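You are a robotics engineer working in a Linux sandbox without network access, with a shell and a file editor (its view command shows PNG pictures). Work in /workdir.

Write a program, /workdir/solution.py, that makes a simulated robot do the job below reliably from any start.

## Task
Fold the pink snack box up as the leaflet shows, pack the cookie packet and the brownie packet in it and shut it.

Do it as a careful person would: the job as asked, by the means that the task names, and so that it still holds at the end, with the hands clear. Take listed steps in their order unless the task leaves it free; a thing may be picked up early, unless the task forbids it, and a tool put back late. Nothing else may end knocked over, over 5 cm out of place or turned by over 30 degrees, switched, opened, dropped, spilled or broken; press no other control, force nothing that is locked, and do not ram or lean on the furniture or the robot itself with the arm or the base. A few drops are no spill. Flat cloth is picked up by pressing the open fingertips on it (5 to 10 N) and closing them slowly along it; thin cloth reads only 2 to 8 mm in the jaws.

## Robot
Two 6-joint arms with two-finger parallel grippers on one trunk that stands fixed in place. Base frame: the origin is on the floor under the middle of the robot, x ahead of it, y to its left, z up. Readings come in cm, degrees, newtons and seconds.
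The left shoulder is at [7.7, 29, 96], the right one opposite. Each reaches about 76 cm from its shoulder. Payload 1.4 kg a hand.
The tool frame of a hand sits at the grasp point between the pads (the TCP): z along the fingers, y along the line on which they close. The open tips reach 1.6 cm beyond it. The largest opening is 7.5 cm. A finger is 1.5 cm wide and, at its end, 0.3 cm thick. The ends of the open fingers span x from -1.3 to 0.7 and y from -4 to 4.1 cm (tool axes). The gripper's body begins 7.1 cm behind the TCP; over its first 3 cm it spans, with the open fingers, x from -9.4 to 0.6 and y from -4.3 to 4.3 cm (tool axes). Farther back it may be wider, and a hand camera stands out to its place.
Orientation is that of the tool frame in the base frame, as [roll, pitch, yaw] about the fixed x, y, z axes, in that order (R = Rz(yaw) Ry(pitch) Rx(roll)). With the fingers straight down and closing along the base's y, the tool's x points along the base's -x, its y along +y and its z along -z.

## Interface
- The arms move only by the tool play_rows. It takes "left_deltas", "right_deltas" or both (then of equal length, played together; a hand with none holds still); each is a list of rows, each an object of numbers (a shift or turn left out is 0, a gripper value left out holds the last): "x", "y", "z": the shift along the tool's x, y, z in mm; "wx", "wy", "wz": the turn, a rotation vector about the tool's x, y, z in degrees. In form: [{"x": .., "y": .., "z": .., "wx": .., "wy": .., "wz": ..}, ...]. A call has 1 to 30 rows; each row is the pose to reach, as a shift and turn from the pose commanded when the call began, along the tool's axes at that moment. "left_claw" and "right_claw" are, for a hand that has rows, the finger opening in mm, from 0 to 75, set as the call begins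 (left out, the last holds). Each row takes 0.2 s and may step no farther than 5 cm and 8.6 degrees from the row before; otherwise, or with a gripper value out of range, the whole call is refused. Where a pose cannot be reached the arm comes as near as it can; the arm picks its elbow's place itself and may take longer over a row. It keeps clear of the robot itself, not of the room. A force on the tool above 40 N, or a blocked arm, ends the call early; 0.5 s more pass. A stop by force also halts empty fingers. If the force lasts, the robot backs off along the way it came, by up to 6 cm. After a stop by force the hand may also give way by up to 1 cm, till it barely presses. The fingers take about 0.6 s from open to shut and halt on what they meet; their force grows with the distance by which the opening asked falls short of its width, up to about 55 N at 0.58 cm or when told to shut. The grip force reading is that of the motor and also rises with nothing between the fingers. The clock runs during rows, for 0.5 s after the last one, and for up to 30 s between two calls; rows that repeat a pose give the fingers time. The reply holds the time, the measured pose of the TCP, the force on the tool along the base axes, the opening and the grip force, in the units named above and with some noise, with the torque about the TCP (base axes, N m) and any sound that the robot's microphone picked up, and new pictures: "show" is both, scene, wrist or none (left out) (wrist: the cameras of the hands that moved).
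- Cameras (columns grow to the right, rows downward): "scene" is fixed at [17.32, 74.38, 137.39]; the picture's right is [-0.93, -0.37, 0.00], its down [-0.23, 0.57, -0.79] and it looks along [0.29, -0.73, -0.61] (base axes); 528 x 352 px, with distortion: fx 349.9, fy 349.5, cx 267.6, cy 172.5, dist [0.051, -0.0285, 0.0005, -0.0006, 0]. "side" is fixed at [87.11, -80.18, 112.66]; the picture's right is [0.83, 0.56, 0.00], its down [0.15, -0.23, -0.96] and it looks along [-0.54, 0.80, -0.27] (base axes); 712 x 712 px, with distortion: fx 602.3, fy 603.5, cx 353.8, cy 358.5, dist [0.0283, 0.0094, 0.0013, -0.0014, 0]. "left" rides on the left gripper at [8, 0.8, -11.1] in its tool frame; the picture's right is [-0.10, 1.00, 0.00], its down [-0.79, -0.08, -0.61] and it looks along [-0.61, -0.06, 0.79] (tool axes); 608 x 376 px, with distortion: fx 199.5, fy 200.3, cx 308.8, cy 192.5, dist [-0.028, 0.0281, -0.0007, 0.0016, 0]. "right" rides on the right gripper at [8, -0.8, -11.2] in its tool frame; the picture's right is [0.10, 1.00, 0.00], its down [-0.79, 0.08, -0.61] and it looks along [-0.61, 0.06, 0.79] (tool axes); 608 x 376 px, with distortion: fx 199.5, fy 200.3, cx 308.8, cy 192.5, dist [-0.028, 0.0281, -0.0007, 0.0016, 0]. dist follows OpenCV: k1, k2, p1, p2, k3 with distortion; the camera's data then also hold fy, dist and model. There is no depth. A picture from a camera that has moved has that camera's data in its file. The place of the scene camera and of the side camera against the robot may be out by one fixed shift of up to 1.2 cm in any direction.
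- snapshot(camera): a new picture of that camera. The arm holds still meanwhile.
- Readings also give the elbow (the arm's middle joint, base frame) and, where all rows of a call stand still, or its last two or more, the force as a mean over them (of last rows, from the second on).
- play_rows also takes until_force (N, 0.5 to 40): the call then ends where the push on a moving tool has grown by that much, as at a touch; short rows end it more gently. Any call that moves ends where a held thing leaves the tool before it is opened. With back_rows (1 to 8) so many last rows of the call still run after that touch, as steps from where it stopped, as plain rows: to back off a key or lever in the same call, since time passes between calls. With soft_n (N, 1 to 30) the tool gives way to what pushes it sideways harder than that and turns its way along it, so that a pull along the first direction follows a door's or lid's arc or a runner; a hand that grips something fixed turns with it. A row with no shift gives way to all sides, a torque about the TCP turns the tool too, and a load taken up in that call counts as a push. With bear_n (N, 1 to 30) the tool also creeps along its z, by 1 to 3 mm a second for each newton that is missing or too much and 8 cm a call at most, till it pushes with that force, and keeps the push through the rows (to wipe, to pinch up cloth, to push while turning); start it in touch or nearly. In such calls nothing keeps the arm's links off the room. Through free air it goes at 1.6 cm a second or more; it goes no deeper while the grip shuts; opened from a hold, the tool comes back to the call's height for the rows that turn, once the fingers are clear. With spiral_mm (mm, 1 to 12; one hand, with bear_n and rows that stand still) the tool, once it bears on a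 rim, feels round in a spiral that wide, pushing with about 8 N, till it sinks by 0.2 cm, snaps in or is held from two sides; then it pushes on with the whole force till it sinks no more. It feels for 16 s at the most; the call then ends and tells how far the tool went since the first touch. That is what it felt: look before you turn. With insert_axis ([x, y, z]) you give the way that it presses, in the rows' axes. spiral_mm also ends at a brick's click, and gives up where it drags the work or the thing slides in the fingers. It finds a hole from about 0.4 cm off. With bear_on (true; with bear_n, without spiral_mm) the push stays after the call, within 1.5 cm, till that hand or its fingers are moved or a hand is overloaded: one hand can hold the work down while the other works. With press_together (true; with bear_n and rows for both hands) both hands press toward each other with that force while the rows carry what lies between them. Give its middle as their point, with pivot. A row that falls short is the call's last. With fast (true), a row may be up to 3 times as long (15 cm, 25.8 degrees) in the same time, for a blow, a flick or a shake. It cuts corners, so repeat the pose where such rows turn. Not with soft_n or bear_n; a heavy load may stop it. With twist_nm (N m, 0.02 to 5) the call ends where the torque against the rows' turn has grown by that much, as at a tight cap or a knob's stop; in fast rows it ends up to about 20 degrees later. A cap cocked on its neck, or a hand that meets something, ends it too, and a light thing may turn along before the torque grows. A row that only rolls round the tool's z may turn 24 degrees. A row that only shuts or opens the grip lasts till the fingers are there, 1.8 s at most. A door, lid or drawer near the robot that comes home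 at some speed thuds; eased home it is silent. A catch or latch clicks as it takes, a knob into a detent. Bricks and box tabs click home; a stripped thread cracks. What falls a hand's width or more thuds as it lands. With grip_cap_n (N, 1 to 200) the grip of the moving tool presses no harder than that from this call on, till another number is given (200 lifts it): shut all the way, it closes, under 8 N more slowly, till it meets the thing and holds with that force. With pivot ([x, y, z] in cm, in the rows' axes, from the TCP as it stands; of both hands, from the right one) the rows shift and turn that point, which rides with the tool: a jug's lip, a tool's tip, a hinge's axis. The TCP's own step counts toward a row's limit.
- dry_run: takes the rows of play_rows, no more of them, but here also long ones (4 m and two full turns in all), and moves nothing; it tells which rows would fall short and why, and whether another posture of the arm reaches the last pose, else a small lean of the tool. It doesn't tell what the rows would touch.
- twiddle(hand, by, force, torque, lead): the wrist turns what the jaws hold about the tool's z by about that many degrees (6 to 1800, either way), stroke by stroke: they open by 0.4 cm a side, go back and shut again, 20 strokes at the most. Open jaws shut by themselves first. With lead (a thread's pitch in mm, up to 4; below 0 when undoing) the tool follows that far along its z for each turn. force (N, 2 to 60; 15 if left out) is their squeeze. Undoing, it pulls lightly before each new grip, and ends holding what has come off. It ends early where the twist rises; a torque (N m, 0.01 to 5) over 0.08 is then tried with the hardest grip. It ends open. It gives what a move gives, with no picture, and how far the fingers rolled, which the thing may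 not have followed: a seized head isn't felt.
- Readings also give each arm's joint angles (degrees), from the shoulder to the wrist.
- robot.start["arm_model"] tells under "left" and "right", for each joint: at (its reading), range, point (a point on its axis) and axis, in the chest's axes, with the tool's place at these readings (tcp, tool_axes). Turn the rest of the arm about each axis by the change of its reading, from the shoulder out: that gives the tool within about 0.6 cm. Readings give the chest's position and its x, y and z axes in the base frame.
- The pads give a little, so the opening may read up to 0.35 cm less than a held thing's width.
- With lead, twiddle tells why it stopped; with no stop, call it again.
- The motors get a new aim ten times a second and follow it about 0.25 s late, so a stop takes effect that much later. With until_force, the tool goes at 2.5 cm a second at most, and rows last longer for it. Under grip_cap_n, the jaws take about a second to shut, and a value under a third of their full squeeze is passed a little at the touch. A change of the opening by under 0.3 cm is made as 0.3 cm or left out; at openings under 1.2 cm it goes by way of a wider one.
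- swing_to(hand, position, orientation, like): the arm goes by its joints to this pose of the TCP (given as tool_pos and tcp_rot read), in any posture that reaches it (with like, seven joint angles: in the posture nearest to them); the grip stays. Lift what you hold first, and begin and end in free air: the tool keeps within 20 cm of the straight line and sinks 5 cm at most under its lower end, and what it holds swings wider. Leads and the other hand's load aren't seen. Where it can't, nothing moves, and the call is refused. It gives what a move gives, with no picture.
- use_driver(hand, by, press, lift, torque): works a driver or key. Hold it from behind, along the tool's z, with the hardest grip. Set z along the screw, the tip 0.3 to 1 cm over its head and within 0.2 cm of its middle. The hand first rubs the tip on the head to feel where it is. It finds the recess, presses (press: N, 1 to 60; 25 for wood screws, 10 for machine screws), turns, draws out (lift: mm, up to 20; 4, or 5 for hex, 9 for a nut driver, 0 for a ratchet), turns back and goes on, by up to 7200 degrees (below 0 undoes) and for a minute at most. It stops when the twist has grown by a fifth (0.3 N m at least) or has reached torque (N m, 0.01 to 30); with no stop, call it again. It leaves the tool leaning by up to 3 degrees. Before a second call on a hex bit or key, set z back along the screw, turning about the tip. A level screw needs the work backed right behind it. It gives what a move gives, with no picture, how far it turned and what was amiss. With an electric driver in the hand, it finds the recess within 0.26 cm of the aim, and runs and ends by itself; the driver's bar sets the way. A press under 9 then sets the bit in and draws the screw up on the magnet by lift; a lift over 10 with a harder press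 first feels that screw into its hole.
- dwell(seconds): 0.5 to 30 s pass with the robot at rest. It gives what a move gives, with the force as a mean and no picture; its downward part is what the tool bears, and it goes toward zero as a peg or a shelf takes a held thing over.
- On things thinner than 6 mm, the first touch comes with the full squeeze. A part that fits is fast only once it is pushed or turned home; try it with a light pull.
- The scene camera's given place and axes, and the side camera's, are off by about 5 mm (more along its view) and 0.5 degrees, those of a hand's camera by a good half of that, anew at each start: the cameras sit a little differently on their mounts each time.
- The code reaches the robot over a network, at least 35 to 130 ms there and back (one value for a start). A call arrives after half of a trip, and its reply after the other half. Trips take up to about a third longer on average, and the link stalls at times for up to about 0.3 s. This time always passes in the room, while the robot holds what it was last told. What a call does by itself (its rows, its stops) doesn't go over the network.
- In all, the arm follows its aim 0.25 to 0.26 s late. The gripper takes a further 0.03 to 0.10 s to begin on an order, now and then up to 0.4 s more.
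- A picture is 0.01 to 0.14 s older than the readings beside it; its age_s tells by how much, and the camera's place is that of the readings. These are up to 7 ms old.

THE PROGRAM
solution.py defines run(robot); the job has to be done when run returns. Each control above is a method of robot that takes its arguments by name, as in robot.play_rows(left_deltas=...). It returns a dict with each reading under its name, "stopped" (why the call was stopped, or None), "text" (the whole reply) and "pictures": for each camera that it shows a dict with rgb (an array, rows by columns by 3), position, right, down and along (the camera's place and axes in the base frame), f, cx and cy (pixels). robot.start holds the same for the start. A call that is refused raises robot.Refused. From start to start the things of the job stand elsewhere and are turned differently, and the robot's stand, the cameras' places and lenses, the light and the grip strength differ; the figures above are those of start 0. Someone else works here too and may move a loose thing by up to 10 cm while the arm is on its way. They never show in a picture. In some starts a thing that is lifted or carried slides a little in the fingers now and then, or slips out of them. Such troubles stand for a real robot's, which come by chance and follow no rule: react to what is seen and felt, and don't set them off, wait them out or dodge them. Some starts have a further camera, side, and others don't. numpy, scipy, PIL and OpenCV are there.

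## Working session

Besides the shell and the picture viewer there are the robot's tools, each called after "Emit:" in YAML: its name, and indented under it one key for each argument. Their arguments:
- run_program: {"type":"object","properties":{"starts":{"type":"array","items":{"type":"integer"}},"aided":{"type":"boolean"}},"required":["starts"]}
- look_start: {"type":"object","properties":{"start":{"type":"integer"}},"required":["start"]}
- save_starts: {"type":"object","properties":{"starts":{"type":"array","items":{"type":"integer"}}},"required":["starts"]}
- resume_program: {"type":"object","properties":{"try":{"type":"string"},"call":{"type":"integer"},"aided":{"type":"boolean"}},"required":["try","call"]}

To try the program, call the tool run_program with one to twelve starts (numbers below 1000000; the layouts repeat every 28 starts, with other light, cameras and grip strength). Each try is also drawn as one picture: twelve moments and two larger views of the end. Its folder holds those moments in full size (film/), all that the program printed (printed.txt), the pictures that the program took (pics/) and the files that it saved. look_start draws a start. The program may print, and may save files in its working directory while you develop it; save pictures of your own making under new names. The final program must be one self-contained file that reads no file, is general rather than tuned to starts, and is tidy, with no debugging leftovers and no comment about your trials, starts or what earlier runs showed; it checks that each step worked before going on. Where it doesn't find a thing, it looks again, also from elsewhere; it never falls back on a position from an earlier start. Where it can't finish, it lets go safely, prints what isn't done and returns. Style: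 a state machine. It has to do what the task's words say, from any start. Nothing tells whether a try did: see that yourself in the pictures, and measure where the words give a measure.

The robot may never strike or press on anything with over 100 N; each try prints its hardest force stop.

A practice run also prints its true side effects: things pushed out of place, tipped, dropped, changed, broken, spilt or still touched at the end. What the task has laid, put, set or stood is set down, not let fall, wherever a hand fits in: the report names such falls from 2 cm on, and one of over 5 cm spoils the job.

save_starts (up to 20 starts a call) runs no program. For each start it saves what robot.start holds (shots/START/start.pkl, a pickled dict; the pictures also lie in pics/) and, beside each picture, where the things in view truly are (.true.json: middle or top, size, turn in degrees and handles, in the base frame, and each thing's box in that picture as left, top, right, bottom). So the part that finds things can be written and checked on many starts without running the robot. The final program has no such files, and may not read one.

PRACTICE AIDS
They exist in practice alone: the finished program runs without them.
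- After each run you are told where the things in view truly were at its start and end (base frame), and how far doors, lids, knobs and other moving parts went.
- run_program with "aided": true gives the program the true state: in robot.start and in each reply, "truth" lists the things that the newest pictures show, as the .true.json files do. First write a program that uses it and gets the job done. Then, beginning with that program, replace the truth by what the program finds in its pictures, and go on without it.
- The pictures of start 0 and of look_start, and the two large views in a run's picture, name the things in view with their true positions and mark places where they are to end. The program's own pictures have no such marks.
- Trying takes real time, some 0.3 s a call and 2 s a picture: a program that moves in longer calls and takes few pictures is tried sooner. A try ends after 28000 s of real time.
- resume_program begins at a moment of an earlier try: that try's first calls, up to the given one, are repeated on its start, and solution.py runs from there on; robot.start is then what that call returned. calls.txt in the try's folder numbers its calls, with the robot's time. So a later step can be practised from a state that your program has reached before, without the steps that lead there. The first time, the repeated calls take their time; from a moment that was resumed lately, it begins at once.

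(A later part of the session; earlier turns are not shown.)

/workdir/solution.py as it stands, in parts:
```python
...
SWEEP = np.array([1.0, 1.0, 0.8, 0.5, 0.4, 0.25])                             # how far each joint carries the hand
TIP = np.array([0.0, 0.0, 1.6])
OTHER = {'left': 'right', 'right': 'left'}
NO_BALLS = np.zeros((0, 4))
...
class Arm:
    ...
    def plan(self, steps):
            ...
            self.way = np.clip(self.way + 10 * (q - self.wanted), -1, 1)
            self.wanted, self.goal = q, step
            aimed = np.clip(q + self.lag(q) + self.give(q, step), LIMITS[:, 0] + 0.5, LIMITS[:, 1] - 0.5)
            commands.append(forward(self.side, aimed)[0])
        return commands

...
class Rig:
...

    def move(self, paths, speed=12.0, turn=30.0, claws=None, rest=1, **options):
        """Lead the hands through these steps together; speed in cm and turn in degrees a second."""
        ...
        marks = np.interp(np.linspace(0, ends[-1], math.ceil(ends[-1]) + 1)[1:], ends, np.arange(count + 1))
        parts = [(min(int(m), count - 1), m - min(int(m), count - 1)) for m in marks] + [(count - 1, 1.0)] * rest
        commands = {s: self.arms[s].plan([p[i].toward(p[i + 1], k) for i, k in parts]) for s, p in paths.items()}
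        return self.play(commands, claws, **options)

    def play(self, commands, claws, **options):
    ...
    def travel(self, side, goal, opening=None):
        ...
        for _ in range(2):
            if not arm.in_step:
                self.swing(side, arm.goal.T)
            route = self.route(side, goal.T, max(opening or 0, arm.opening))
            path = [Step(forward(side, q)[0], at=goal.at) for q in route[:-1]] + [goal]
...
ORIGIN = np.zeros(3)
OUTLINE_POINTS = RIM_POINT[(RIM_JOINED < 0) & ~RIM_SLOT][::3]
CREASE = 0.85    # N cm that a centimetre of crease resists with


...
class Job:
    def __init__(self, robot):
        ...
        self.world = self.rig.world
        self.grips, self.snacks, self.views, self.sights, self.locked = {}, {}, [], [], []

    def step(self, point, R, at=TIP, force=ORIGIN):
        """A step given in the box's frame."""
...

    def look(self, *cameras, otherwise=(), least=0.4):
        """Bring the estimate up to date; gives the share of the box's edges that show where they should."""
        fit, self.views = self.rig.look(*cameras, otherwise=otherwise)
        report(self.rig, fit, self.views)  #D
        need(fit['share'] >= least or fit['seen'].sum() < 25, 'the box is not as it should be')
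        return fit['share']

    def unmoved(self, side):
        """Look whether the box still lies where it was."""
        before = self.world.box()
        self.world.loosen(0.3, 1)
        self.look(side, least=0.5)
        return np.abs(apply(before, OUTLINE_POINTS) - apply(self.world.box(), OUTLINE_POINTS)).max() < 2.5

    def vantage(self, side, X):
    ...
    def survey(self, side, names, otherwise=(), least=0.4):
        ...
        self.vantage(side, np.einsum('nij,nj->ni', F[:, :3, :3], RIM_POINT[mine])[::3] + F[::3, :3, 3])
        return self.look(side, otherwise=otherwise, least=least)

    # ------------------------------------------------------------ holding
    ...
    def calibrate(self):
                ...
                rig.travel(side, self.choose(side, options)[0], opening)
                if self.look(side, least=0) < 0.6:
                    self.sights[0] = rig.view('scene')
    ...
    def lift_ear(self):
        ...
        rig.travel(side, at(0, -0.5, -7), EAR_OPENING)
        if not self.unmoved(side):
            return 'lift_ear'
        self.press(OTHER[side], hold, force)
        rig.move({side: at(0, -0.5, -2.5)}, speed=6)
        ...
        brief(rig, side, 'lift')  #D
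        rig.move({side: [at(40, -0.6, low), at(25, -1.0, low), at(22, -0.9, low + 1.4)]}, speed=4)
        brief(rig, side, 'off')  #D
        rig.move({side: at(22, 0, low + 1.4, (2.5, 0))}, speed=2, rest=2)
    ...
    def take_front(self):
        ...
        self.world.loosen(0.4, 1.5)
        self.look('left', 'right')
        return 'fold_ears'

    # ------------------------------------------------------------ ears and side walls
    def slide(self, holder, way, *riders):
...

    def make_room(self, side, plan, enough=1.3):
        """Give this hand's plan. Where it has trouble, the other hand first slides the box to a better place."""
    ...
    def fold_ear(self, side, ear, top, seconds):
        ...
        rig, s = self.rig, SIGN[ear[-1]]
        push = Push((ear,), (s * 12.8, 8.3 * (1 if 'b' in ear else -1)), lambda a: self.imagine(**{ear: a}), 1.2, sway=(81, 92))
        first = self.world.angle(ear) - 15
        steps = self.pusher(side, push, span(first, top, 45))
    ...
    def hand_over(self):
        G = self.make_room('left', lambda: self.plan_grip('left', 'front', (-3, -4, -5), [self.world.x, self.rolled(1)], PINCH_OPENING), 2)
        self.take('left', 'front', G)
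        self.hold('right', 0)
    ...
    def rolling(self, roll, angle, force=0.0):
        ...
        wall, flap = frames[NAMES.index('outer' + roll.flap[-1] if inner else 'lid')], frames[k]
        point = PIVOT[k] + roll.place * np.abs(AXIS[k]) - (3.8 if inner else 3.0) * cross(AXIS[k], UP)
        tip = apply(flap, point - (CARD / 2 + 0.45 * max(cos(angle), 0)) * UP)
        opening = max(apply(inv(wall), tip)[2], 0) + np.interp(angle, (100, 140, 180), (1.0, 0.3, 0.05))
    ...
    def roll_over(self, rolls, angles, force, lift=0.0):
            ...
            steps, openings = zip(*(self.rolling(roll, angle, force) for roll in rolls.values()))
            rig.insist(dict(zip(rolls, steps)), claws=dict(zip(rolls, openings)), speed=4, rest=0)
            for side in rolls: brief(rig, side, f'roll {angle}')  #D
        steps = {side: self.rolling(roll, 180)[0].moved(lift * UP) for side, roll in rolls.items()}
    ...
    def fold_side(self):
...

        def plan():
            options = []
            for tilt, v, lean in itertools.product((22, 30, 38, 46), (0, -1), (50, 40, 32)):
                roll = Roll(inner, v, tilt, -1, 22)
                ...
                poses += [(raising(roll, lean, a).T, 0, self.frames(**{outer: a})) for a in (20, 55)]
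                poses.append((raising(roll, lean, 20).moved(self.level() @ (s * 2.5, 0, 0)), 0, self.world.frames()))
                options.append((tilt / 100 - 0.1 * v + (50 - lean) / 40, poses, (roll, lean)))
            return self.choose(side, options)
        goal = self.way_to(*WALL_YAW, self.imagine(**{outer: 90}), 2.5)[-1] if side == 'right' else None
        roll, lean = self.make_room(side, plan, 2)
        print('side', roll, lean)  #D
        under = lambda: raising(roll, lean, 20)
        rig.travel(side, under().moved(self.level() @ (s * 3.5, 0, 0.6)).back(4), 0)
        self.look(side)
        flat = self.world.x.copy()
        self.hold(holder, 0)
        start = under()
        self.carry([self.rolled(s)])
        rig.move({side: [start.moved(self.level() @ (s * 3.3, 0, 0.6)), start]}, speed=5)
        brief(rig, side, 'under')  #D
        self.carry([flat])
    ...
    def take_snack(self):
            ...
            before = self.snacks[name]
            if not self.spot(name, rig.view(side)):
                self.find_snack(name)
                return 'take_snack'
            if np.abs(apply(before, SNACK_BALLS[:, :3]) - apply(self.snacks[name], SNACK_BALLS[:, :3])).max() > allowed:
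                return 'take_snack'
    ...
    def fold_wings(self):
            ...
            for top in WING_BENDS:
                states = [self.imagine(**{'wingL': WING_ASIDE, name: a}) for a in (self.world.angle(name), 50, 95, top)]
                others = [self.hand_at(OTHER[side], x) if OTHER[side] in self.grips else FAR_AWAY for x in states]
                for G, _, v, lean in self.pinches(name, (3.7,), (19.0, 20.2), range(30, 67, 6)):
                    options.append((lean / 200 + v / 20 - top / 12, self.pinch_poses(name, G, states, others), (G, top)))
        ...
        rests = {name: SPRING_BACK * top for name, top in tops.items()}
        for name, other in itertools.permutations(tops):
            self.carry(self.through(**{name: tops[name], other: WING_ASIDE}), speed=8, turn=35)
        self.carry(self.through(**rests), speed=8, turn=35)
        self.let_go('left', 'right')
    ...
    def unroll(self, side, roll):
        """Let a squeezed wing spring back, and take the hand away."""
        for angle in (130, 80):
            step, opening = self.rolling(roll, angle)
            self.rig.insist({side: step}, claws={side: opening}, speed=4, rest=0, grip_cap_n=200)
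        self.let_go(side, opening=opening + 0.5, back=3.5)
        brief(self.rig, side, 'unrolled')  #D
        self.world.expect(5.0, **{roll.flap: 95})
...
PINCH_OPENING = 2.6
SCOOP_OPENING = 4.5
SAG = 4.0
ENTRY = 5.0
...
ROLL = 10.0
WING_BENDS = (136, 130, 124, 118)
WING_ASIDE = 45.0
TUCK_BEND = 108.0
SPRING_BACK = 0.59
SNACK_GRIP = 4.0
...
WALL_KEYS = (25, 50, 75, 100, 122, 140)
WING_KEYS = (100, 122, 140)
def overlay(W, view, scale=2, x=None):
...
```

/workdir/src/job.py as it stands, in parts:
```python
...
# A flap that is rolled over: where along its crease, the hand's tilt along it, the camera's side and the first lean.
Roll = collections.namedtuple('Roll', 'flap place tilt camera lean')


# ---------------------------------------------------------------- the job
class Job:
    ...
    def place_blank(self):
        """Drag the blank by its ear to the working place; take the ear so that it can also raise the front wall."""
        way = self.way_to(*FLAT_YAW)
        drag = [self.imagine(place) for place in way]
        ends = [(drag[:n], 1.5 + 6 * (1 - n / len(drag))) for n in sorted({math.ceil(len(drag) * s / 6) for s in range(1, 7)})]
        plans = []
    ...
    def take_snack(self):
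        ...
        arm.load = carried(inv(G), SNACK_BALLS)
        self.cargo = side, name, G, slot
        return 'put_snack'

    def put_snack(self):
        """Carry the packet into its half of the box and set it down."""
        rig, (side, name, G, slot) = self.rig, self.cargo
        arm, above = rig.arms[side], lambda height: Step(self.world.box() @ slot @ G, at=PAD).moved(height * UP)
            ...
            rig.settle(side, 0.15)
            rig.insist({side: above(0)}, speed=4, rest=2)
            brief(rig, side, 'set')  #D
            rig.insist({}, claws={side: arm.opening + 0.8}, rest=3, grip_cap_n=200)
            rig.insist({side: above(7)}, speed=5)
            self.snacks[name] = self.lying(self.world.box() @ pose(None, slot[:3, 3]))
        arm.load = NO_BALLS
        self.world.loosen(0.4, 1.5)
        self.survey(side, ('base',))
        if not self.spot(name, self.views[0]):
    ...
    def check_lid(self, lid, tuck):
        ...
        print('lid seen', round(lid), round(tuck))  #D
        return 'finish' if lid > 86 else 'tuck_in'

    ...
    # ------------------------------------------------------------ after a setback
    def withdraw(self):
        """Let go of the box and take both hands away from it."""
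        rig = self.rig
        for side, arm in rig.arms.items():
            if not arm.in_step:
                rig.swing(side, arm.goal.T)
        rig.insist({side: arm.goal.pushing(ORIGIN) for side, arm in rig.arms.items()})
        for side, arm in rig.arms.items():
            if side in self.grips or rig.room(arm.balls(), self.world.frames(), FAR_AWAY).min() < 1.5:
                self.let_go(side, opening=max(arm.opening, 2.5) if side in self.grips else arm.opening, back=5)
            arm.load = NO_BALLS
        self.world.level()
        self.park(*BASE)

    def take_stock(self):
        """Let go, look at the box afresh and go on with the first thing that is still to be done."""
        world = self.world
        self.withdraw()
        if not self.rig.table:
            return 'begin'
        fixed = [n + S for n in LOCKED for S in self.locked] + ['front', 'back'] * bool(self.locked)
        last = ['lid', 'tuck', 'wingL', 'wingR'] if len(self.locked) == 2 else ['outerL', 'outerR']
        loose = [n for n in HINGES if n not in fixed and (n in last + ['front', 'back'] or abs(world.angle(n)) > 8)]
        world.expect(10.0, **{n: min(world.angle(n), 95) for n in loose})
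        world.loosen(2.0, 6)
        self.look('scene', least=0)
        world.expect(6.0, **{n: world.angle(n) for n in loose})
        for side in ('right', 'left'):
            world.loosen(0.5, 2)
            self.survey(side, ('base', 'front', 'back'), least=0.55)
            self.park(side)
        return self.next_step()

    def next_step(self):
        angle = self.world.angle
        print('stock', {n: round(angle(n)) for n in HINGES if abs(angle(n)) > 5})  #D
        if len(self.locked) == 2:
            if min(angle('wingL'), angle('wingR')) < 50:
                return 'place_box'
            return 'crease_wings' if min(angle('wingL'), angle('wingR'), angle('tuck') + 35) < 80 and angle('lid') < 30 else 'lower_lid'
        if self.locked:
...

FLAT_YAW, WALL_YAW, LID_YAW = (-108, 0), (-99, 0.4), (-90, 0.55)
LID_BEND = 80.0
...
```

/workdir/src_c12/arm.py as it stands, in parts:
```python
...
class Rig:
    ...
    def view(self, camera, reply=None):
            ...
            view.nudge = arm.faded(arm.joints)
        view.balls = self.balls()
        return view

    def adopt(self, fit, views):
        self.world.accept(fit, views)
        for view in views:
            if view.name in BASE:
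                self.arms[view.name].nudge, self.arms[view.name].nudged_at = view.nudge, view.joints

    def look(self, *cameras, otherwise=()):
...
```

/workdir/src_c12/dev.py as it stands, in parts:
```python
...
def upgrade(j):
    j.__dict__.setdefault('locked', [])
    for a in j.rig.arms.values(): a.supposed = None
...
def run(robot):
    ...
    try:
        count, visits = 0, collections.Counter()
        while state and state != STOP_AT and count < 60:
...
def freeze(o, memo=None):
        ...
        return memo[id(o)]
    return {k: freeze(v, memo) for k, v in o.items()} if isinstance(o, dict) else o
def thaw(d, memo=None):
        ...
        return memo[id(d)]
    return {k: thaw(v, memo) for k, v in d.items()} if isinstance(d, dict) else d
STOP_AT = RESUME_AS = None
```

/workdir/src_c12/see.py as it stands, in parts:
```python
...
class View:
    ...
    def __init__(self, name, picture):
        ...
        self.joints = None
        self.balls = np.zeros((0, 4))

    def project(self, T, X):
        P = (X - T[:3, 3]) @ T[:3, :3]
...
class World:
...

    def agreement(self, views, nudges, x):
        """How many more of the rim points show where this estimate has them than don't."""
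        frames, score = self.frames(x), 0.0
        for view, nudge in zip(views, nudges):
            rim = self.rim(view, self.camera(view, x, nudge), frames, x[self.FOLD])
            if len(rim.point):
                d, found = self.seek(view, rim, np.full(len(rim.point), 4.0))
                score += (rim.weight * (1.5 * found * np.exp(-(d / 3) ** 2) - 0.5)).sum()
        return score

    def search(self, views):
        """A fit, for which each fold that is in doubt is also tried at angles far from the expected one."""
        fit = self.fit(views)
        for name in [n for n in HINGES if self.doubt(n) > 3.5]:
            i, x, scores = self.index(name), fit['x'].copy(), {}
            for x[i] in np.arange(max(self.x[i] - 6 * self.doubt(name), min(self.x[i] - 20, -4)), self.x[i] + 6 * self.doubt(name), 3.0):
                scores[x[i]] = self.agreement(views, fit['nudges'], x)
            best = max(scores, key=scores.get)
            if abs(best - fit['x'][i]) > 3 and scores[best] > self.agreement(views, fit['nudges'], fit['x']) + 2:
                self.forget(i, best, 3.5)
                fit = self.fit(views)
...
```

```bash
cd /workdir && cat bench.py replay.py | cut -c1-220
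```

```text
import sys, os
if len(sys.argv)<2: sys.argv.append('25')
from fake import *
from solution import *
def job_at(place, st=25, **ang):
    f=Fake(st); j=S.Job(S.Spy(f)); j.world.x[World.PLACE]=place
    for k,v in ang.items(): j.world.x[j.world.index(k)]=v
    for h in BASE: j.rig.swing(h, PARK[h])
    return j
def why(j, side, T, w, frames, other=FAR_AWAY):
    g=j.rig.gaps(side,T,w,frames,other); lack=np.maximum(ROOM-g,0); i=lack.argmax()
    b=arm_balls(side,T,w); pg=panel_gaps(frames,b)[:,i]
    return f"tr {j.rig.trouble(side,T,w,frames,other):.2f} slack {slack(side,T):.0f} ball {i} gap {g[i]:.1f} ({NAMES[pg.argmin()]} {pg.min():.1f}, z {b[i,2]-b[i,3]-76:.1f}) q {solve_arm(side,T)[0].round()}"
import pickle, glob, sys, os, numpy as np
import solution as S
from solution import *
class End(Exception): pass
class Replay:
    def __init__(s, log, n, last=10**9): s.log, s.n, s.last = {e['n']: e for e in log}, n, last; s.calls = []
    def __getattr__(s, name):
        if name.startswith('__'): raise AttributeError(name)
        def f(**k):
            if s.n >= s.last: raise End()
            s.n += 1; e = s.log[s.n]; s.calls.append((s.n, name, k))
            if e['call'] != name: print('MISMATCH', s.n, name, e['call']); raise End()
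            return e
        return f
def load(run, n, last=10**9):
    d = glob.glob(f'runs/{run}*')[0]; log = pickle.load(open(d + '/log.pkl', 'rb'))
    state, n, j = pickle.load(open(glob.glob(f'{d}/ck_{n:03d}_*.pkl')[-1], 'rb')); j = thaw(j); upgrade(j)
    j.rig.robot = r = Replay(log, n, last); j.rig.take([e for e in log if e['n'] <= n and 'time' in e][-1])
    return j, state, r
def play(j, state):
    try:
        while state: state = getattr(j, state)()
    except End: pass
def true_x(j, e):
    t = truth_of(e); x = j.world.x.copy()
    for k in HINGES:
        if k in t: x[j.world.index(k)] = t[k]['now']
    return x
```

```bash
cd /workdir && cp solution.py old_sol.py && cat > p1.py <<'E'
from ed import *
# A: wrist lead
sub(A, """TIP = np.array([0.0, 0.0, 1.6])
""", """LATE = np.array([0.0, 0.0, 0.0, 0.6, 0.6, 0.6])                               # rows by which the wrist trails
TIP = np.array([0.0, 0.0, 1.6])
""",
"""            self.wanted, self.goal = q, step
            aimed = np.clip(q + self.lag(q) + self.give(q, step), LIMITS[:, 0] + 0.5, LIMITS[:, 1] - 0.5)
            commands.append(forward(self.side, aimed)[0])
""", """            aimed = q + LATE * (q - self.wanted) + self.lag(q) + self.give(q, step)
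            self.wanted, self.goal = q, step
            commands.append(forward(self.side, np.clip(aimed, LIMITS[:, 0] + 0.5, LIMITS[:, 1] - 0.5))[0])
""",
"""        parts = [(min(int(m), count - 1), m - min(int(m), count - 1)) for m in marks] + [(count - 1, 1.0)] * rest
        commands = {s: self.arms[s].plan([p[i].toward(p[i + 1], k) for i, k in parts]) for s, p in paths.items()}
        return self.play(commands, claws, **options)
""", """        for batch in np.array_split(marks, math.ceil(len(marks) / 26)):
            parts = [(min(int(m), count - 1), m - min(int(m), count - 1)) for m in batch]
            parts += parts[-1:] * (rest if batch[-1] == marks[-1] else 1)
            commands = {s: self.arms[s].plan([p[i].toward(p[i + 1], k) for i, k in parts]) for s, p in paths.items()}
            if not self.play(commands, claws, **options):
                return False
        return True
""",
# D: resync
"""    def move(self, paths, speed=12.0""", """    def regain(self, side):
        \"\"\"After a move was cut short, give the arm a known command again, away from the robot if it is too near.\"\"\"
        arm = self.arms[side]
        for _ in range(3):
            try:
                if not arm.in_step:
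                    self.swing(side, arm.goal.T)
            except self.robot.Refused:
                self.move({side: arm.goal.moved((3.0, 0, 2.0))}, speed=20)

    def move(self, paths, speed=12.0""",
"""            if not arm.in_step:
                self.swing(side, arm.goal.T)
            route""", """            self.regain(side)
            route""")
sub(J, "speed=4, rest=0)\n            for side in rolls", "speed=4)\n            for side in rolls",
# look
"""    def look(self, *cameras, otherwise=(), least=0.4):
        \"\"\"Bring the estimate up to date; gives the share of the box's edges that show where they should.\"\"\"
        fit, self.views = self.rig.look(*cameras, otherwise=otherwise)
        report(self.rig, fit, self.views)  #D
        need(fit['share'] >= least or fit['seen'].sum() < 25, 'the box is not as it should be')
        return fit['share']

    def unmoved(self, side):
        \"\"\"Look whether the box still lies where it was.\"\"\"
        before = self.world.box()
        self.world.loosen(0.3, 1)
        self.look(side, least=0.5)
        return np.abs(apply(before, OUTLINE_POINTS) - apply(self.world.box(), OUTLINE_POINTS)).max() < 2.5
""", """    def look(self, *cameras, otherwise=(), least=0.4, shift=2.8):
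        \"\"\"Bring the estimate up to date; gives the share of the box's edges that show where they should.\"\"\"
        before = apply(self.world.box(), CORNERS)
        fit, self.views = self.rig.look(*cameras, otherwise=otherwise)
        report(self.rig, fit, self.views)  #D
        if fit['seen'].sum() < 25:
            return 0.0
        need(fit['share'] >= least, 'the box is not as it should be')
        need(np.abs(apply(self.world.box(), CORNERS) - before)[:, :2].max() < shift, 'the box has shifted')
        return fit['share']
""",
"""        return self.look(side, otherwise=otherwise, least=least)
""", """        held = self.grips or any(arm.goal.force.any() for arm in self.rig.arms.values())
        share = self.look(side, otherwise=otherwise, least=least, shift=2.8 if held else np.inf)
        need(share > 0, 'too little of the box shows')
""",
"""        if not self.unmoved(side):
            return 'lift_ear'
""", """        self.world.loosen(0.3, 1)
        self.look(side, least=0.5)
""",
"if self.look(side, least=0) < 0.6:", "if self.look(side, least=0, shift=np.inf) < 0.6:",
"OUTLINE_POINTS = RIM_POINT[(RIM_JOINED < 0) & ~RIM_SLOT][::3]\nCREASE = 0.85    # N cm that a centimetre of crease resists with\n", "CORNERS = np.insert(OUTLINE[0], 2, 0, 1)\n",
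# B
"""        push = Push((ear,), (s * 12.8, 8.3 * (1 if 'b' in ear else -1)), lambda a: self.imagine(**{ear: a}), 1.2, sway=(81, 92))
""", """        point = ramp((40, 120), (s * 12.2, s * 12.8)), 8.3 * (1 if 'b' in ear else -1)
        push = Push((ear,), point, lambda a: self.imagine(**{ear: a}), 1.2, sway=(81, 92))
""",
# I
"def make_room(self, side, plan, enough=1.3):", "def make_room(self, side, plan, enough=2.0):",
"PINCH_OPENING), 2)\n", "PINCH_OPENING))\n",
"self.make_room(side, plan, 2)", "self.make_room(side, plan)",
# D
"""                poses.append((raising(roll, lean, 20).moved(self.level() @ (s * 2.5, 0, 0)), 0, self.world.frames()))
""", """                poses += [(beside(roll, lean).back(distance), 0, self.world.frames()) for distance in (0, 2)]
""",
"""        def plan():
            options = []
            for tilt, v, lean""", """        def beside(roll, lean):
            return raising(roll, lean, 20).moved(self.level() @ (s * 3.3, 0, 0.6))

        def plan():
            options = []
            for tilt, v, lean""",
"""        under = lambda: raising(roll, lean, 20)
        rig.travel(side, under().moved(self.level() @ (s * 3.5, 0, 0.6)).back(4), 0)
""", """        rig.travel(side, beside(roll, lean).back(2), 0)
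""",
"""        start = under()
        self.carry([self.rolled(s)])
        rig.move({side: [start.moved(self.level() @ (s * 3.3, 0, 0.6)), start]}, speed=5)
""", """        way_under = [beside(roll, lean), raising(roll, lean, 20)]
        self.carry([self.rolled(s)])
        rig.move({side: way_under}, speed=5)
""",
# H
"""            if not self.spot(name, rig.view(side)):
                self.find_snack(name)
                return 'take_snack'
            if np.abs""", """            if not self.spot(name, rig.view(side)) and height > 5:
                self.find_snack(name)
                return 'take_snack'
            if np.abs""",
# E
"""                states = [self.imagine(**{'wingL': WING_ASIDE, name: a}) for a in (self.world.angle(name), 50, 95, top)]
                others = [self.hand_at(OTHER[side], x) if OTHER[side] in self.grips else FAR_AWAY for x in states]
""", """                states = [self.imagine(**{**WING_ASIDE, name: a}) for a in (self.world.angle(name), 50, 95, top)]
                others = [self.hand_at(OTHER[side], x) + (0, 0, 0, 2) if self.grips else FAR_AWAY for x in states]
""",
"""        for name, other in itertools.permutations(tops):
            self.carry(self.through(**{name: tops[name], other: WING_ASIDE}), speed=8, turn=35)
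""", """        for name, top in tops.items():
            self.carry(self.through(**{**WING_ASIDE, name: top}), speed=8, turn=35)
            self.wait(10)
""",
"WING_ASIDE = 45.0", "WING_ASIDE = {'wingL': 33.0, 'wingR': 15.0}",
"WING_BENDS = (136, 130, 124, 118)", "WING_BENDS = (138, 133, 128, 122)",
# F
"""        point = PIVOT[k] + roll.place * np.abs(AXIS[k]) - (3.8 if inner else 3.0) * cross(AXIS[k], UP)
""", """        lever = 3.8 if inner else np.interp(angle, (75, 120), (3.6, 3.0))
        point = PIVOT[k] + roll.place * np.abs(AXIS[k]) - lever * cross(AXIS[k], UP)
""",
"WING_KEYS = (100, 122, 140)", "WING_KEYS = (82, 100, 122, 140)",
"""        self.look('left', 'right')
        rig.move({side: before(roll)[0]""", """        self.look('left', 'right')
        if min(map(self.world.angle, WING_ASIDE)) < WING_READY and self.visits['fold_wings'] < 2:
            return 'fold_wings'
        rig.move({side: before(roll)[0]""",
"SPRING_BACK = 0.59", "WING_READY = 62.0\nSPRING_BACK = 0.59",
# G
"""        for angle in (130, 80):
            step, opening = self.rolling(roll, angle)
            self.rig.insist({side: step}, claws={side: opening}, speed=4, rest=0, grip_cap_n=200)
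        self.let_go(side, opening=opening + 0.5, back=3.5)
""", """        step, opening = self.rolling(roll, 130)
        self.rig.insist({side: step}, claws={side: opening}, speed=4, grip_cap_n=200)
        step = self.rolling(roll, 80)[0].moved(1.5 * self.world.frames()[NAMES.index('lid')][:3, 2])
        self.rig.insist({side: step}, claws={side: WIDE_OPENING}, speed=4)
        self.let_go(side, opening=WIDE_OPENING, back=3.5)
""",
"SCOOP_OPENING = 4.5", "SCOOP_OPENING = 4.5\nWIDE_OPENING = 6.5",
"self.grips, self.snacks, self.views, self.sights, self.locked = {}, {}, [], [], []\n",
"self.grips, self.snacks, self.views, self.sights, self.locked = {}, {}, [], [], []\n        self.visits, self.cargo = collections.Counter(), None\n")
E
python3 p1.py && grep -n "OUTLINE_POINTS\|rest=0\|slack\|fold_state" src/*.py | cut -c1-150
```

```text
src/kin.py:131:def slack(side, T):
src/model.py:60:def fold_state(**angles):
src/rig0.py:33:            w = min(slack(h, T) for T in rows[h])
src/rig0.py:34:            if w < 0: print('!! slack', h, tag, round(w, 1), solve_arm(h, rows[h][-1])[:2])
```

```bash
cd /workdir && cat > p2.py <<'E'
from ed import *
sub(V, """        self.balls = np.zeros((0, 4))

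    def project""", """        self.cells = np.stack(np.meshgrid(*(np.arange(4, n, 8) for n in self.size)), -1)
        self.cell_rays = self.rays(np.eye(4), self.cells)
        self.balls, self.evidence = None, None

    def mind(self, T, balls):
        \"\"\"Note where the arms are. The evidence is 1 where card shows, 0 on the arms and -1 elsewhere.\"\"\"
        covered = hidden(balls, T[:3, 3], apply(T, 70 * self.cell_rays)).reshape(self.cells.shape[:2])
        covered = cv2.resize(covered.astype(np.float32), tuple(self.size.tolist()))
        self.balls, self.evidence = balls, cv2.GaussianBlur(self.pink - (1 - self.pink) * (1 - covered), (0, 0), 2)

    def project""")
cut(V, "    def agreement(self", "    def recognise", '''    def agreement(self, views, nudges, x):
        """How many more of the rim points and of the picture's cells show as this estimate has them than don't."""
        frames, score = self.frames(x), 0.0
        for view, nudge in zip(views, nudges):
            T = self.camera(view, x, nudge)
            rim = self.rim(view, T, frames, x[self.FOLD])
            if len(rim.point):
                d, found = self.seek(view, rim, np.full(len(rim.point), 4.0))
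                score += (rim.weight * (1.5 * found * np.exp(-(d / 3) ** 2) - 0.5)).sum()
            covered = first_hit(frames, T[:3, 3], apply(T, view.cell_rays))[0] >= 0
            score += 0.7 * sample(view.evidence, view.cells).ravel() @ covered
        return score

    def search(self, views):
        """A fit, for which each fold that is in doubt and does not show as expected is tried at all other angles."""
        fit = self.fit(views)
        for name in [n for n in HINGES if self.doubt(n) > 3.5]:
            i, x, carried, scores = self.index(name), fit['x'].copy(), CARRIES[NAMES.index(name)], {}
            if fit['agreed'] @ carried > 0.75 * max(fit['seen'] @ carried, 12):
                continue
            for x[i] in np.arange(-40 if 'ear' in name else -8, 150, 3.5):
                scores[x[i]] = self.agreement(views, fit['nudges'], x) - min(abs(x[i] - self.x[i]) / self.doubt(name), 6)
            best = max(scores, key=scores.get)
            if abs(best - fit['x'][i]) > 3 and scores[best] > self.agreement(views, fit['nudges'], fit['x']) + 1:
                self.forget(i, best, 3.5)
                fit = self.fit(views)
        fit['score'] = self.agreement(views, fit['nudges'], fit['x'])
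        return fit

''')
cut(V, "        evidence, x = [], self.x.copy()", "        for shift, twist", "        x = self.x.copy()\n")
sub(V, """            for view, T, image in evidence:
                u = view.project(T, P)
                score = score + (sample(image, u) * view.within(u, 1)).mean(1)
""", """            for view in views:
                u = view.project(self.camera(view), P)
                score = score + (sample(view.evidence, u) * view.within(u, 1)).mean(1)
""")
sub(A, "        view.balls = self.balls()\n", "        view.mind(self.world.camera(view), self.balls())\n")
cut(J, "    def withdraw(self):", "\n\nFLAT_YAW", '''    def withdraw(self):
        """Let go of the box and take both hands away from it."""
        rig = self.rig
        rig.insist({side: arm.goal.pushing(ORIGIN) for side, arm in rig.arms.items()})
        for side, arm in rig.arms.items():
            if self.grips.get(side, 'lid') != 'lid':
                self.let_go(side)
            elif not len(arm.load) and rig.room(arm.balls(), self.world.frames(), FAR_AWAY).min() < 1.5:
                self.let_go(side, opening=max(arm.opening, WIDE_OPENING) * (arm.opening > 0.1))
        self.grips = {}
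        self.world.level()
        self.park(*BASE)

    def take_stock(self):
        """Let go, look at the box afresh and go on with the first thing that is still to be done."""
        world = self.world
        self.withdraw()
        if not self.rig.table:
            return 'begin'
        inside = {name: self.in_box(name) for name in SNACKS if self.packed(name)}
        fixed = [n + S for n in LOCKED for S in self.locked] + ['front', 'back'] * bool(self.locked)
        worked = ('lid', 'tuck', 'wing') if len(self.locked) == 2 else ('front', 'back', 'ear', 'outer')
        loose = [n for n in HINGES if n not in fixed and (n.startswith(worked) or abs(world.angle(n)) > 8)]
        world.expect(10.0, **{n: min(world.angle(n), 95) for n in loose})
        world.loosen(2.0, 6)
        if self.look('scene', least=0, shift=np.inf) < 0.6:
            world.loosen(2.0, 6)
            self.look('scene', otherwise=[world.hunt(self.views, 30, 90)], least=0, shift=np.inf)
        for side in ('right', 'left'):
            if not len(self.rig.arms[side].load):
                world.expect(5.0, **{n: world.angle(n) for n in loose})
                world.loosen(0.5, 2)
                self.survey(side, ('base', 'front', 'back'), least=0.55)
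                self.park(side)
        self.snacks.update({name: world.box() @ T for name, T in inside.items()})
        return self.next_step()

    def next_step(self):
        angle = self.world.angle
        print('stock', {n: round(angle(n)) for n in HINGES if abs(angle(n)) > 5})  #D
        if self.cargo:
            return 'put_snack'
        if len(self.locked) == 2:
            wings = min(map(angle, WING_ASIDE))
            if angle('lid') > 30:
                return 'finish' if angle('lid') > LID_SHUT else 'lower_lid'
            return 'place_box' if wings < WING_READY else 'crease_wings' if min(wings, angle('tuck') + 35) < 80 else 'lower_lid'
        if self.locked:
            self.take('right', 'outerR', self.plan_grip('right', 'outerR', (-2, 0), [self.world.x, self.rolled(-1)], PINCH_OPENING)[0])
            self.hold('right')
            return 'fold_side'
        if angle('back') < 45:
            return 'place_blank' if max(angle('ear_fL'), angle('ear_fR')) > 35 else 'lift_ear'
        return 'set_back' if angle('back') < 82 and max(angle('ear_bL'), angle('ear_bR')) < 45 else 'take_front'

    def give_up(self):
        """Set down what is held, take the hands away and say what is left to do."""
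        angle = self.world.angle
        left = {'the walls are not folded up and locked': len(self.locked) < 2,
                **{f'the {n} packet is not in the box': n not in self.snacks or not self.packed(n) for n in SNACKS},
                'the lid is not shut': angle('lid') < LID_SHUT}
        print('Not done:', '; '.join(what for what, undone in left.items() if undone) or 'the last check')
        with contextlib.suppress(Setback, self.rig.robot.Refused):
            if self.cargo:
                self.rig.travel(self.cargo.side, self.cargo.source.moved(6 * UP))
                self.set_down(self.cargo.side, self.cargo.source)
            self.withdraw()
        return None

    def advance(self, state):
        """Carry out one state and give the next. A setback leads to taking stock, too many of them to giving up."""
        self.visits[state] += 1
        if self.visits[state] > MOST_VISITS.get(state, 4):
            return 'give_up'
        try:
            return getattr(self, state)()
        except (Setback, self.rig.robot.Refused, ValueError, TypeError, IndexError) as why:
            if not isinstance(why, (Setback, self.rig.robot.Refused)): import traceback; print(traceback.format_exc())  #D
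            print(f'Setback in {state}: {why}')
            return 'take_stock'
''')
sub(J, "FLAT_YAW, WALL_YAW, LID_YAW =", "MOST_VISITS = {'take_stock': 10, 'take_snack': 12, 'put_snack': 7, 'place_box': 7, 'fold_ears': 8, 'place_blank': 6, 'lift_ear': 6}\nLID_SHUT = 86.0\nFLAT_YAW, WALL_YAW, LID_YAW =",
"return 'finish' if lid > 86 else 'tuck_in'", "return 'finish' if lid > LID_SHUT else 'tuck_in'",
"Roll = collections.namedtuple('Roll', 'flap place tilt camera lean')\n", """Roll = collections.namedtuple('Roll', 'flap place tilt camera lean')
# A packet in a hand: the hand's pose on it, its pose to come in the box, and the step at which it was taken.
Cargo = collections.namedtuple('Cargo', 'side name grip slot source')
""",
"        self.cargo = side, name, G, slot\n        return 'put_snack'\n", """        self.cargo = Cargo(side, name, G, slot, above(0))
        return 'put_snack'

    def set_down(self, side, step):
        \"\"\"Lower the held packet to this step, let it go and rise.\"\"\"
        rig, arm = self.rig, self.rig.arms[side]
        rig.insist({side: step}, speed=4, rest=2)
        brief(rig, side, 'set')  #D
        rig.insist({}, claws={side: arm.opening + 0.8}, rest=3, grip_cap_n=200)
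        arm.load, self.cargo = NO_BALLS, None
        rig.insist({side: step.moved(7 * UP)}, speed=5)
""",
"rig, (side, name, G, slot) = self.rig, self.cargo", "rig, (side, name, G, slot, _) = self.rig, self.cargo",
"""            rig.insist({side: above(0)}, speed=4, rest=2)
            brief(rig, side, 'set')  #D
            rig.insist({}, claws={side: arm.opening + 0.8}, rest=3, grip_cap_n=200)
            rig.insist({side: above(7)}, speed=5)
""", """            self.set_down(side, above(0))
""",
"""        arm.load = NO_BALLS
        self.world.loosen(0.4, 1.5)
        self.survey(side, ('base',))""", """        arm.load, self.cargo = NO_BALLS, None
        self.world.loosen(0.4, 1.5)
        self.survey(side, ('base',))""")
cut(D, "        count, visits = 0", "            if 'time' not in", """        while state and state != STOP_AT:
            state = job.advance(state)
""")
sub(D, """    return {k: freeze(v, memo) for k, v in o.items()} if isinstance(o, dict) else o""",
"""    if type(o).__name__ == 'Cargo': return {'__cargo': {k: freeze(v, memo) for k, v in o._asdict().items()}}
    if isinstance(o, collections.Counter): return o
    return {k: freeze(v, memo) for k, v in o.items()} if isinstance(o, dict) else o""",
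"""    return {k: thaw(v, memo) for k, v in d.items()} if isinstance(d, dict) else d""",
"""    if isinstance(d, dict) and '__cargo' in d: return Cargo(**thaw(d['__cargo'], memo))
    if isinstance(d, collections.Counter): return d
    return {k: thaw(v, memo) for k, v in d.items()} if isinstance(d, dict) else d""",
"j.__dict__.setdefault('locked', [])", "j.__dict__.setdefault('locked', []); j.__dict__.setdefault('visits', collections.Counter()); j.cargo = j.cargo if isinstance(j.__dict__.get('cargo'), Cargo) else None",
"""        if name.startswith('__'): raise AttributeError(name)
        def f""", """        if name.startswith('__'): raise AttributeError(name)
        if name == 'Refused': return s.robot.Refused
        def f""")
E
python3 p2.py && ./mk.sh && cat > t29.py <<'E'
# compare old and new recognition on logged looks of batch 035
import pickle, sys, time, glob, numpy as np, solution as S, old_sol as O
def setup(Mo, run, log, n, two):
    e=log[n]; ck=sorted(glob.glob(f"{run}/ck_*.pkl"))[0]; W=Mo.thaw(pickle.load(open(ck,'rb'))[2]).world
    W.x=e['x'].copy(); W.P=e['P'].astype(float); vs=[]
    for e in ([log[n-1]] if two else [])+[e]:
        name=list(e['pictures'])[0]; v=Mo.View(name,e['pictures'][name]); v.balls=e['balls']
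        if name in Mo.BASE: v.joints=Mo.solve_arm(name,v.given@Mo.inv(W.lens[name]))[0]
        if Mo is S: v.mind(W.camera(v), e['balls'])
        vs.append(v)
    return W,vs
import re
for run in sys.argv[1:]:
    run=f'runs/{run}'; log={e['n']:e for e in pickle.load(open(run+'/log.pkl','rb'))}; T=[0,0]
    for n,cams in re.findall(r'^(\d+) look +(\S+)',open(run+'/out.txt').read(),re.M):
        n=int(n)
        if n<25 or log[n]['call']!='snapshot': continue
        tr=S.truth_of(log[n]); out=[]; res=[]
        W,vs=setup(S,run,log,n,'+' in cams); names=[k for k in S.HINGES if W.doubt(k)>3.5]
        if not names: continue
        for k,Mo in enumerate((O,S)):
            W,vs=setup(Mo,run,log,n,'+' in cams); t=time.time(); f=W.recognise(vs,[]); T[k]+=time.time()-t; W.accept(f,vs)
            res.append((f['share'],{k:W.angle(k) for k in names},W.x[W.PLACE].copy()))
        bad=[k for k in names if k in tr and max(abs(r[1][k]-tr[k]['now']) for r in res)>9 or abs(res[0][1][k]-res[1][1][k])>6]
        if bad or np.abs(res[0][2]-res[1][2]).max()>1.5:
            print(run[9:],n,cams,f'{res[0][0]:.2f}/{res[1][0]:.2f}',' '.join(f"{S.SHORT(k)} {res[0][1][k]:.0f}>{res[1][1][k]:.0f}/{tr[k]['now'] if k in tr else '?'}" for k in bad), (res[0][2]-res[1][2]).round(1) if np.abs(res[0][2]-res[1][2]).max()>1.5 else '',flush=True)
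    print(run,'cpu',np.round(T))
E
(OMP_NUM_THREADS=1 python3 t29.py 035_start49 035_start38 035_start31 035_start53 035_start34 035_start36 > v/t29a.txt 2>&1 & OMP_NUM_THREADS=1 python3 t29.py 035_start43 035_start30 035_start29 035_start28 035_start41 035_start44 > v/t29b.txt 2>&1; wait); cat v/t29a.txt v/t29b.txt
```

```text
Still running in the background as job /tmp/bash_jobs.1000/1b2714c69b5e (pid 11723).
```

```bash
cd /workdir && cat v/t29a.txt v/t29b.txt
```

```text
start49 156 r 0.78/0.91 ebR 133>-3/-3.0 
start49 211 s 0.72/0.73 ebR 95>95/-2.8 oR 75>76/0.5 tR 65>65/17.8 iR 95>95/-0.8 
start49 213 r 0.61/0.88 ebR 73>37/-2.8 oR 17>2/0.5 tR 82>-9/17.8 iR 99>26/-0.8 
start49 221 r 0.58/0.83 ebR 94>-1/? 
start49 228 l+r 0.75/0.75 ebR 94>65/? 
start49 231 l 0.74/0.74 ebR 92>92/-2.7 
start49 235 l 0.77/0.77 ebR 92>92/-2.7 
start49 245 r 0.64/0.74 ebR 92>-5/-2.7 
start49 277 s 0.80/0.71 ebR 92>92/-2.6 oR 75>76/0.4 tR 65>66/17.7 iR 96>96/-0.7 oL 58>0/0.9 
start49 279 r 0.69/0.73 ebR 99>-5/-2.6 oR 32>39/0.4 tR 83>78/17.7 iR 60>-6/-0.7 
start49 287 r 0.56/0.89 ebR 82>-0/? tR 50>150/17.7 iR 58>111/-0.7 
runs/035_start49 cpu [161. 209.]
start38 156 r 0.74/0.84 ebR 46>3/0.7 
start38 164 r 0.74/0.84 ebR 76>-2/-2.4 
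start38 190 l+r 0.78/0.70 oR 80>5/2.2 
start38 216 s 0.89/0.87 oR 60>-4/? iR 100>98/0.2 
start38 218 r 0.78/0.81 ebR 77>-1/-1.8 oR 46>40/1.9 tR 68>57/18.8 iR 105>-12/0.2 
start38 221 l 0.76/0.80 ebR 56>-0/? iR 94>-5/? 
start38 233 l+r 0.90/0.84 tR 33>150/18.9 iR 88>118/? 
start38 240 l 0.91/0.91 iR 89>89/0.2 
start38 246 r 0.91/0.91 iR 95>95/0.2 
start38 276 l+r 0.69/0.77 oR 68>0/-0.0 
start38 302 s 0.85/0.94 oR 87>-5/? tR 101>66/? 
start38 304 r 0.87/0.86 ebR 85>72/90.2 oR 97>13/-2.8 tR 92>-8/16.0 iR 98>-8/? 
start43 142 r 0.78/0.88 ebR 68>4/1.9 
start43 150 r 0.80/0.93 ebR 137>2/1.9 
runs/035_start43 cpu [18. 22.]
start30 145 r 0.80/0.96 ebR 78>-12/-14.0 
start30 153 r 0.72/0.80 ebR 69>-13/-14.0 
start30 160 s 0.78/0.78 ebR 68>68/-14.0 
start30 162 r 0.87/0.84 ebR 32>68/-14.0 
start30 198 r 0.84/0.93 ebR 119>-14/-14.1 
start30 274 s 0.62/0.55 ebL 42>90/? oL 90>90/51.9 tL 65>65/30.7 iL 95>95/71.6 
start30 276 r 0.82/0.81 ebL 3>32/88.3 oL 120>43/? tL 95>59/? iL 95>100/71.6 
start30 279 l 0.65/0.63 iL 95>95/71.6 
start30 282 r 0.00/0.10 wR 62>-1/-10.5 ebL -10>10/88.3 tL 76>98/? iL 95>83/? [ -7.4 -14.   10.9]
start30 293 s 0.23/0.22 wR 28>150/0.4 efL 43>43/89.9 oL 53>95/50.3 tL 86>95/30.1 iL 95>95/70.7 [-0.2  0.1 -3.8]
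start30 295 r 0.70/0.71 wR 32>32/0.4 oL 49>31/? tL 60>79/? iL 100>93/70.7 
start30 298 l 0.58/0.62 efL -5>43/89.9 tL 89>15/30.1 iL 92>90/70.7 
```

```bash
cd /workdir && tail -n +25 v/t29a.txt; tail -n +16 v/t29b.txt
```

```text
start38 319 l+r 0.86/0.83 tR 89>150/16.0 
runs/035_start38 cpu [114. 162.]
start31 143 r 0.73/0.78 ebR 32>3/2.3 
start31 151 r 0.79/0.93 ebR 104>-3/-3.0 
runs/035_start31 cpu [29. 31.]
start53 146 r 0.77/0.86 ebR 43>12/10.1 
start53 356 r 0.87/0.94 tuck 90>80/88.5 
start53 359 r 0.84/0.79 tuck 111>83/88.5 
start53 375 r 0.97/0.97 tuck 81>78/88.4 
runs/035_start53 cpu [43. 51.]
runs/035_start34 cpu [22. 15.]
start36 92 r 0.29/0.29 B 79>84/73.9 ebR -46>-51/-0.9 [ 0.5 -0.2  2. ]
start36 102 s 0.80/0.80 efL 67>56/55.5 
start36 349 s 0.67/0.67 wR 69>69/59.4 
start30 301 r 0.19/0.10 iL 92>-14/? [-0.3  1.2  5.1]
start30 307 s 0.69/0.69 tL 89>89/30.0 iL 92>92/70.7 
start30 309 r 0.85/0.87 ebL 9>8/88.2 tL 62>25/? iL 97>88/70.7 
runs/035_start30 cpu [206. 467.]
start29 154 r 0.73/0.81 ebR 44>5/2.9 
runs/035_start29 cpu [16. 25.]
start28 94 r 0.87/0.87 ebL -22>-22/-36.0 
start28 97 r 0.92/0.92 ebL -42>-26/-35.9 
start28 286 l 0.76/0.75 wR -3>-4/5.0 
start28 337 l 0.75/0.75 tuck 68>68/56.7 
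start28 342 l 0.07/0.08  [0.5 0.2 4.4]
start28 355 s 0.00/0.20 lid 32>27/10.0 tuck 68>68/56.1 wL 95>95/172.0 [  3.  -16.8  -7. ]
start28 357 r 0.00/0.00 lid 44>86/9.9 tuck 68>68/56.0 wL 95>95/172.0 
start28 360 l 0.29/0.09 lid 47>67/36.1 tuck 68>61/56.0 wL 95>-4/172.0 [  2.3   4.2 -24.9]
```

```bash
cd /workdir && pkill -f t29.py; python3 - <<'E'
from ed import *
sub(V, "np.arange(-40 if 'ear' in name else -8, 150, 3.5)", "np.arange(-40 if 'ear' in name else -8, 94 if name == 'lid' else 140, 3.5)")
E
./mk.sh && (OMP_NUM_THREADS=1 timeout 500 python3 fake.py 2 > fk/2.txt 2>&1 & OMP_NUM_THREADS=1 timeout 500 python3 fake.py 9 > fk/9.txt 2>&1; wait); tail -n 42 fk/2.txt | cut -c1-170; tail -n 12 fk/9.txt | cut -c1-170
```

```text
== 144 t289 c64 -> fold_side 
way [  41.    9. -108.] -> [ 41.   6. -96.] 3.7 0.3
side Roll(flap='innerR', place=0, tilt=22, camera=-1, lean=22) 32
== 164 t317 c66 -> lock_side 
166   >> click click
== 173 t331 c67 -> fold_side 
side Roll(flap='innerL', place=-1, tilt=22, camera=-1, lean=22) 50
== 188 t355 c67 -> lock_side 
190   >> click click
== 197 t369 c68 -> place_box 
way [ 41.   6. -96.] -> [ 41.   5. -88.] 1.4 0.2
== 207 t381 c68 -> take_snack 
 plan plan_snack l cost 430.7 worst 2/4 429.1 strain 429.1 ball 0 gap 7.4 table [-38  79  14  75  47  84]
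== 216 t394 c69 -> put_snack 
slid 0.0
== 225 t410 c73 -> take_snack 
 plan plan_snack l cost 1718.6 worst 2/4 1717.0 strain 1717.0 ball 0 gap 7.4 table [-37  80  14  74  47  84]
== 233 t421 c76 -> put_snack 
slid 0.0
call 238 arms gap 27.2 table 6.7 shelf 12.2 packets 0.4
call 239 arms gap 25.5 table 7.7 shelf 12.0 packets 0.4
== 242 t437 c83 -> take_snack 
== 242 t437 c83 -> place_box 
way [ 41.   5. -88.] -> [ 41.   5. -88.] -3.0 -3.0
== 242 t437 c83 -> fold_wings 
{'wingL': 138, 'wingR': 133}
call 258 right slack 1.0 [50. 54. 52. 87. 36. 99.]
== 262 t492 c86 -> crease_wings 
{'left': Roll(flap='wingL', place=17.5, tilt=-20, camera=1, lean=0), 'right': Roll(flap='wingR', place=19.0, tilt=-20, camera=-1, lean=0)}
== 277 t517 c89 -> fold_tuck 
tuck [[-0.41 -0.91  0.  ]
 [-3.   27.25  0.13]] 15 -15
call 279 right slack -0.7 [ 44.  49.  25.  85.  98. -47.]
call 281 right slack 0.8 [ 44.  49.  28.  77. 100. -48.]
== 296 t544 c92 -> lower_lid 
lid seen 50 64
== 307 t564 c96 -> tuck_in 
lead [ 0.    0.53 -0.85] [1. 0. 0.] 0.5
lid seen 89 90
== 325 t592 c97 -> finish 
== 329 t610 c98 -> None 
time 610 calls 329
{'left': Roll(flap='wingL', place=17.5, tilt=-20, camera=1, lean=0), 'right': Roll(flap='wingR', place=19.0, tilt=-20, camera=-1, lean=0)}
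== 298 t553 c97 -> fold_tuck 
tuck [[-0.41 -0.91  0.  ]
 [ 0.   27.25  0.13]] 15 -15
== 317 t581 c101 -> lower_lid 
lid seen 50 64
== 328 t602 c104 -> tuck_in 
lead [ 0.    0.53 -0.85] [1. 0. 0.] 0.5
lid seen 89 90
== 346 t631 c106 -> finish 
== 350 t649 c106 -> None 
time 649 calls 350
```

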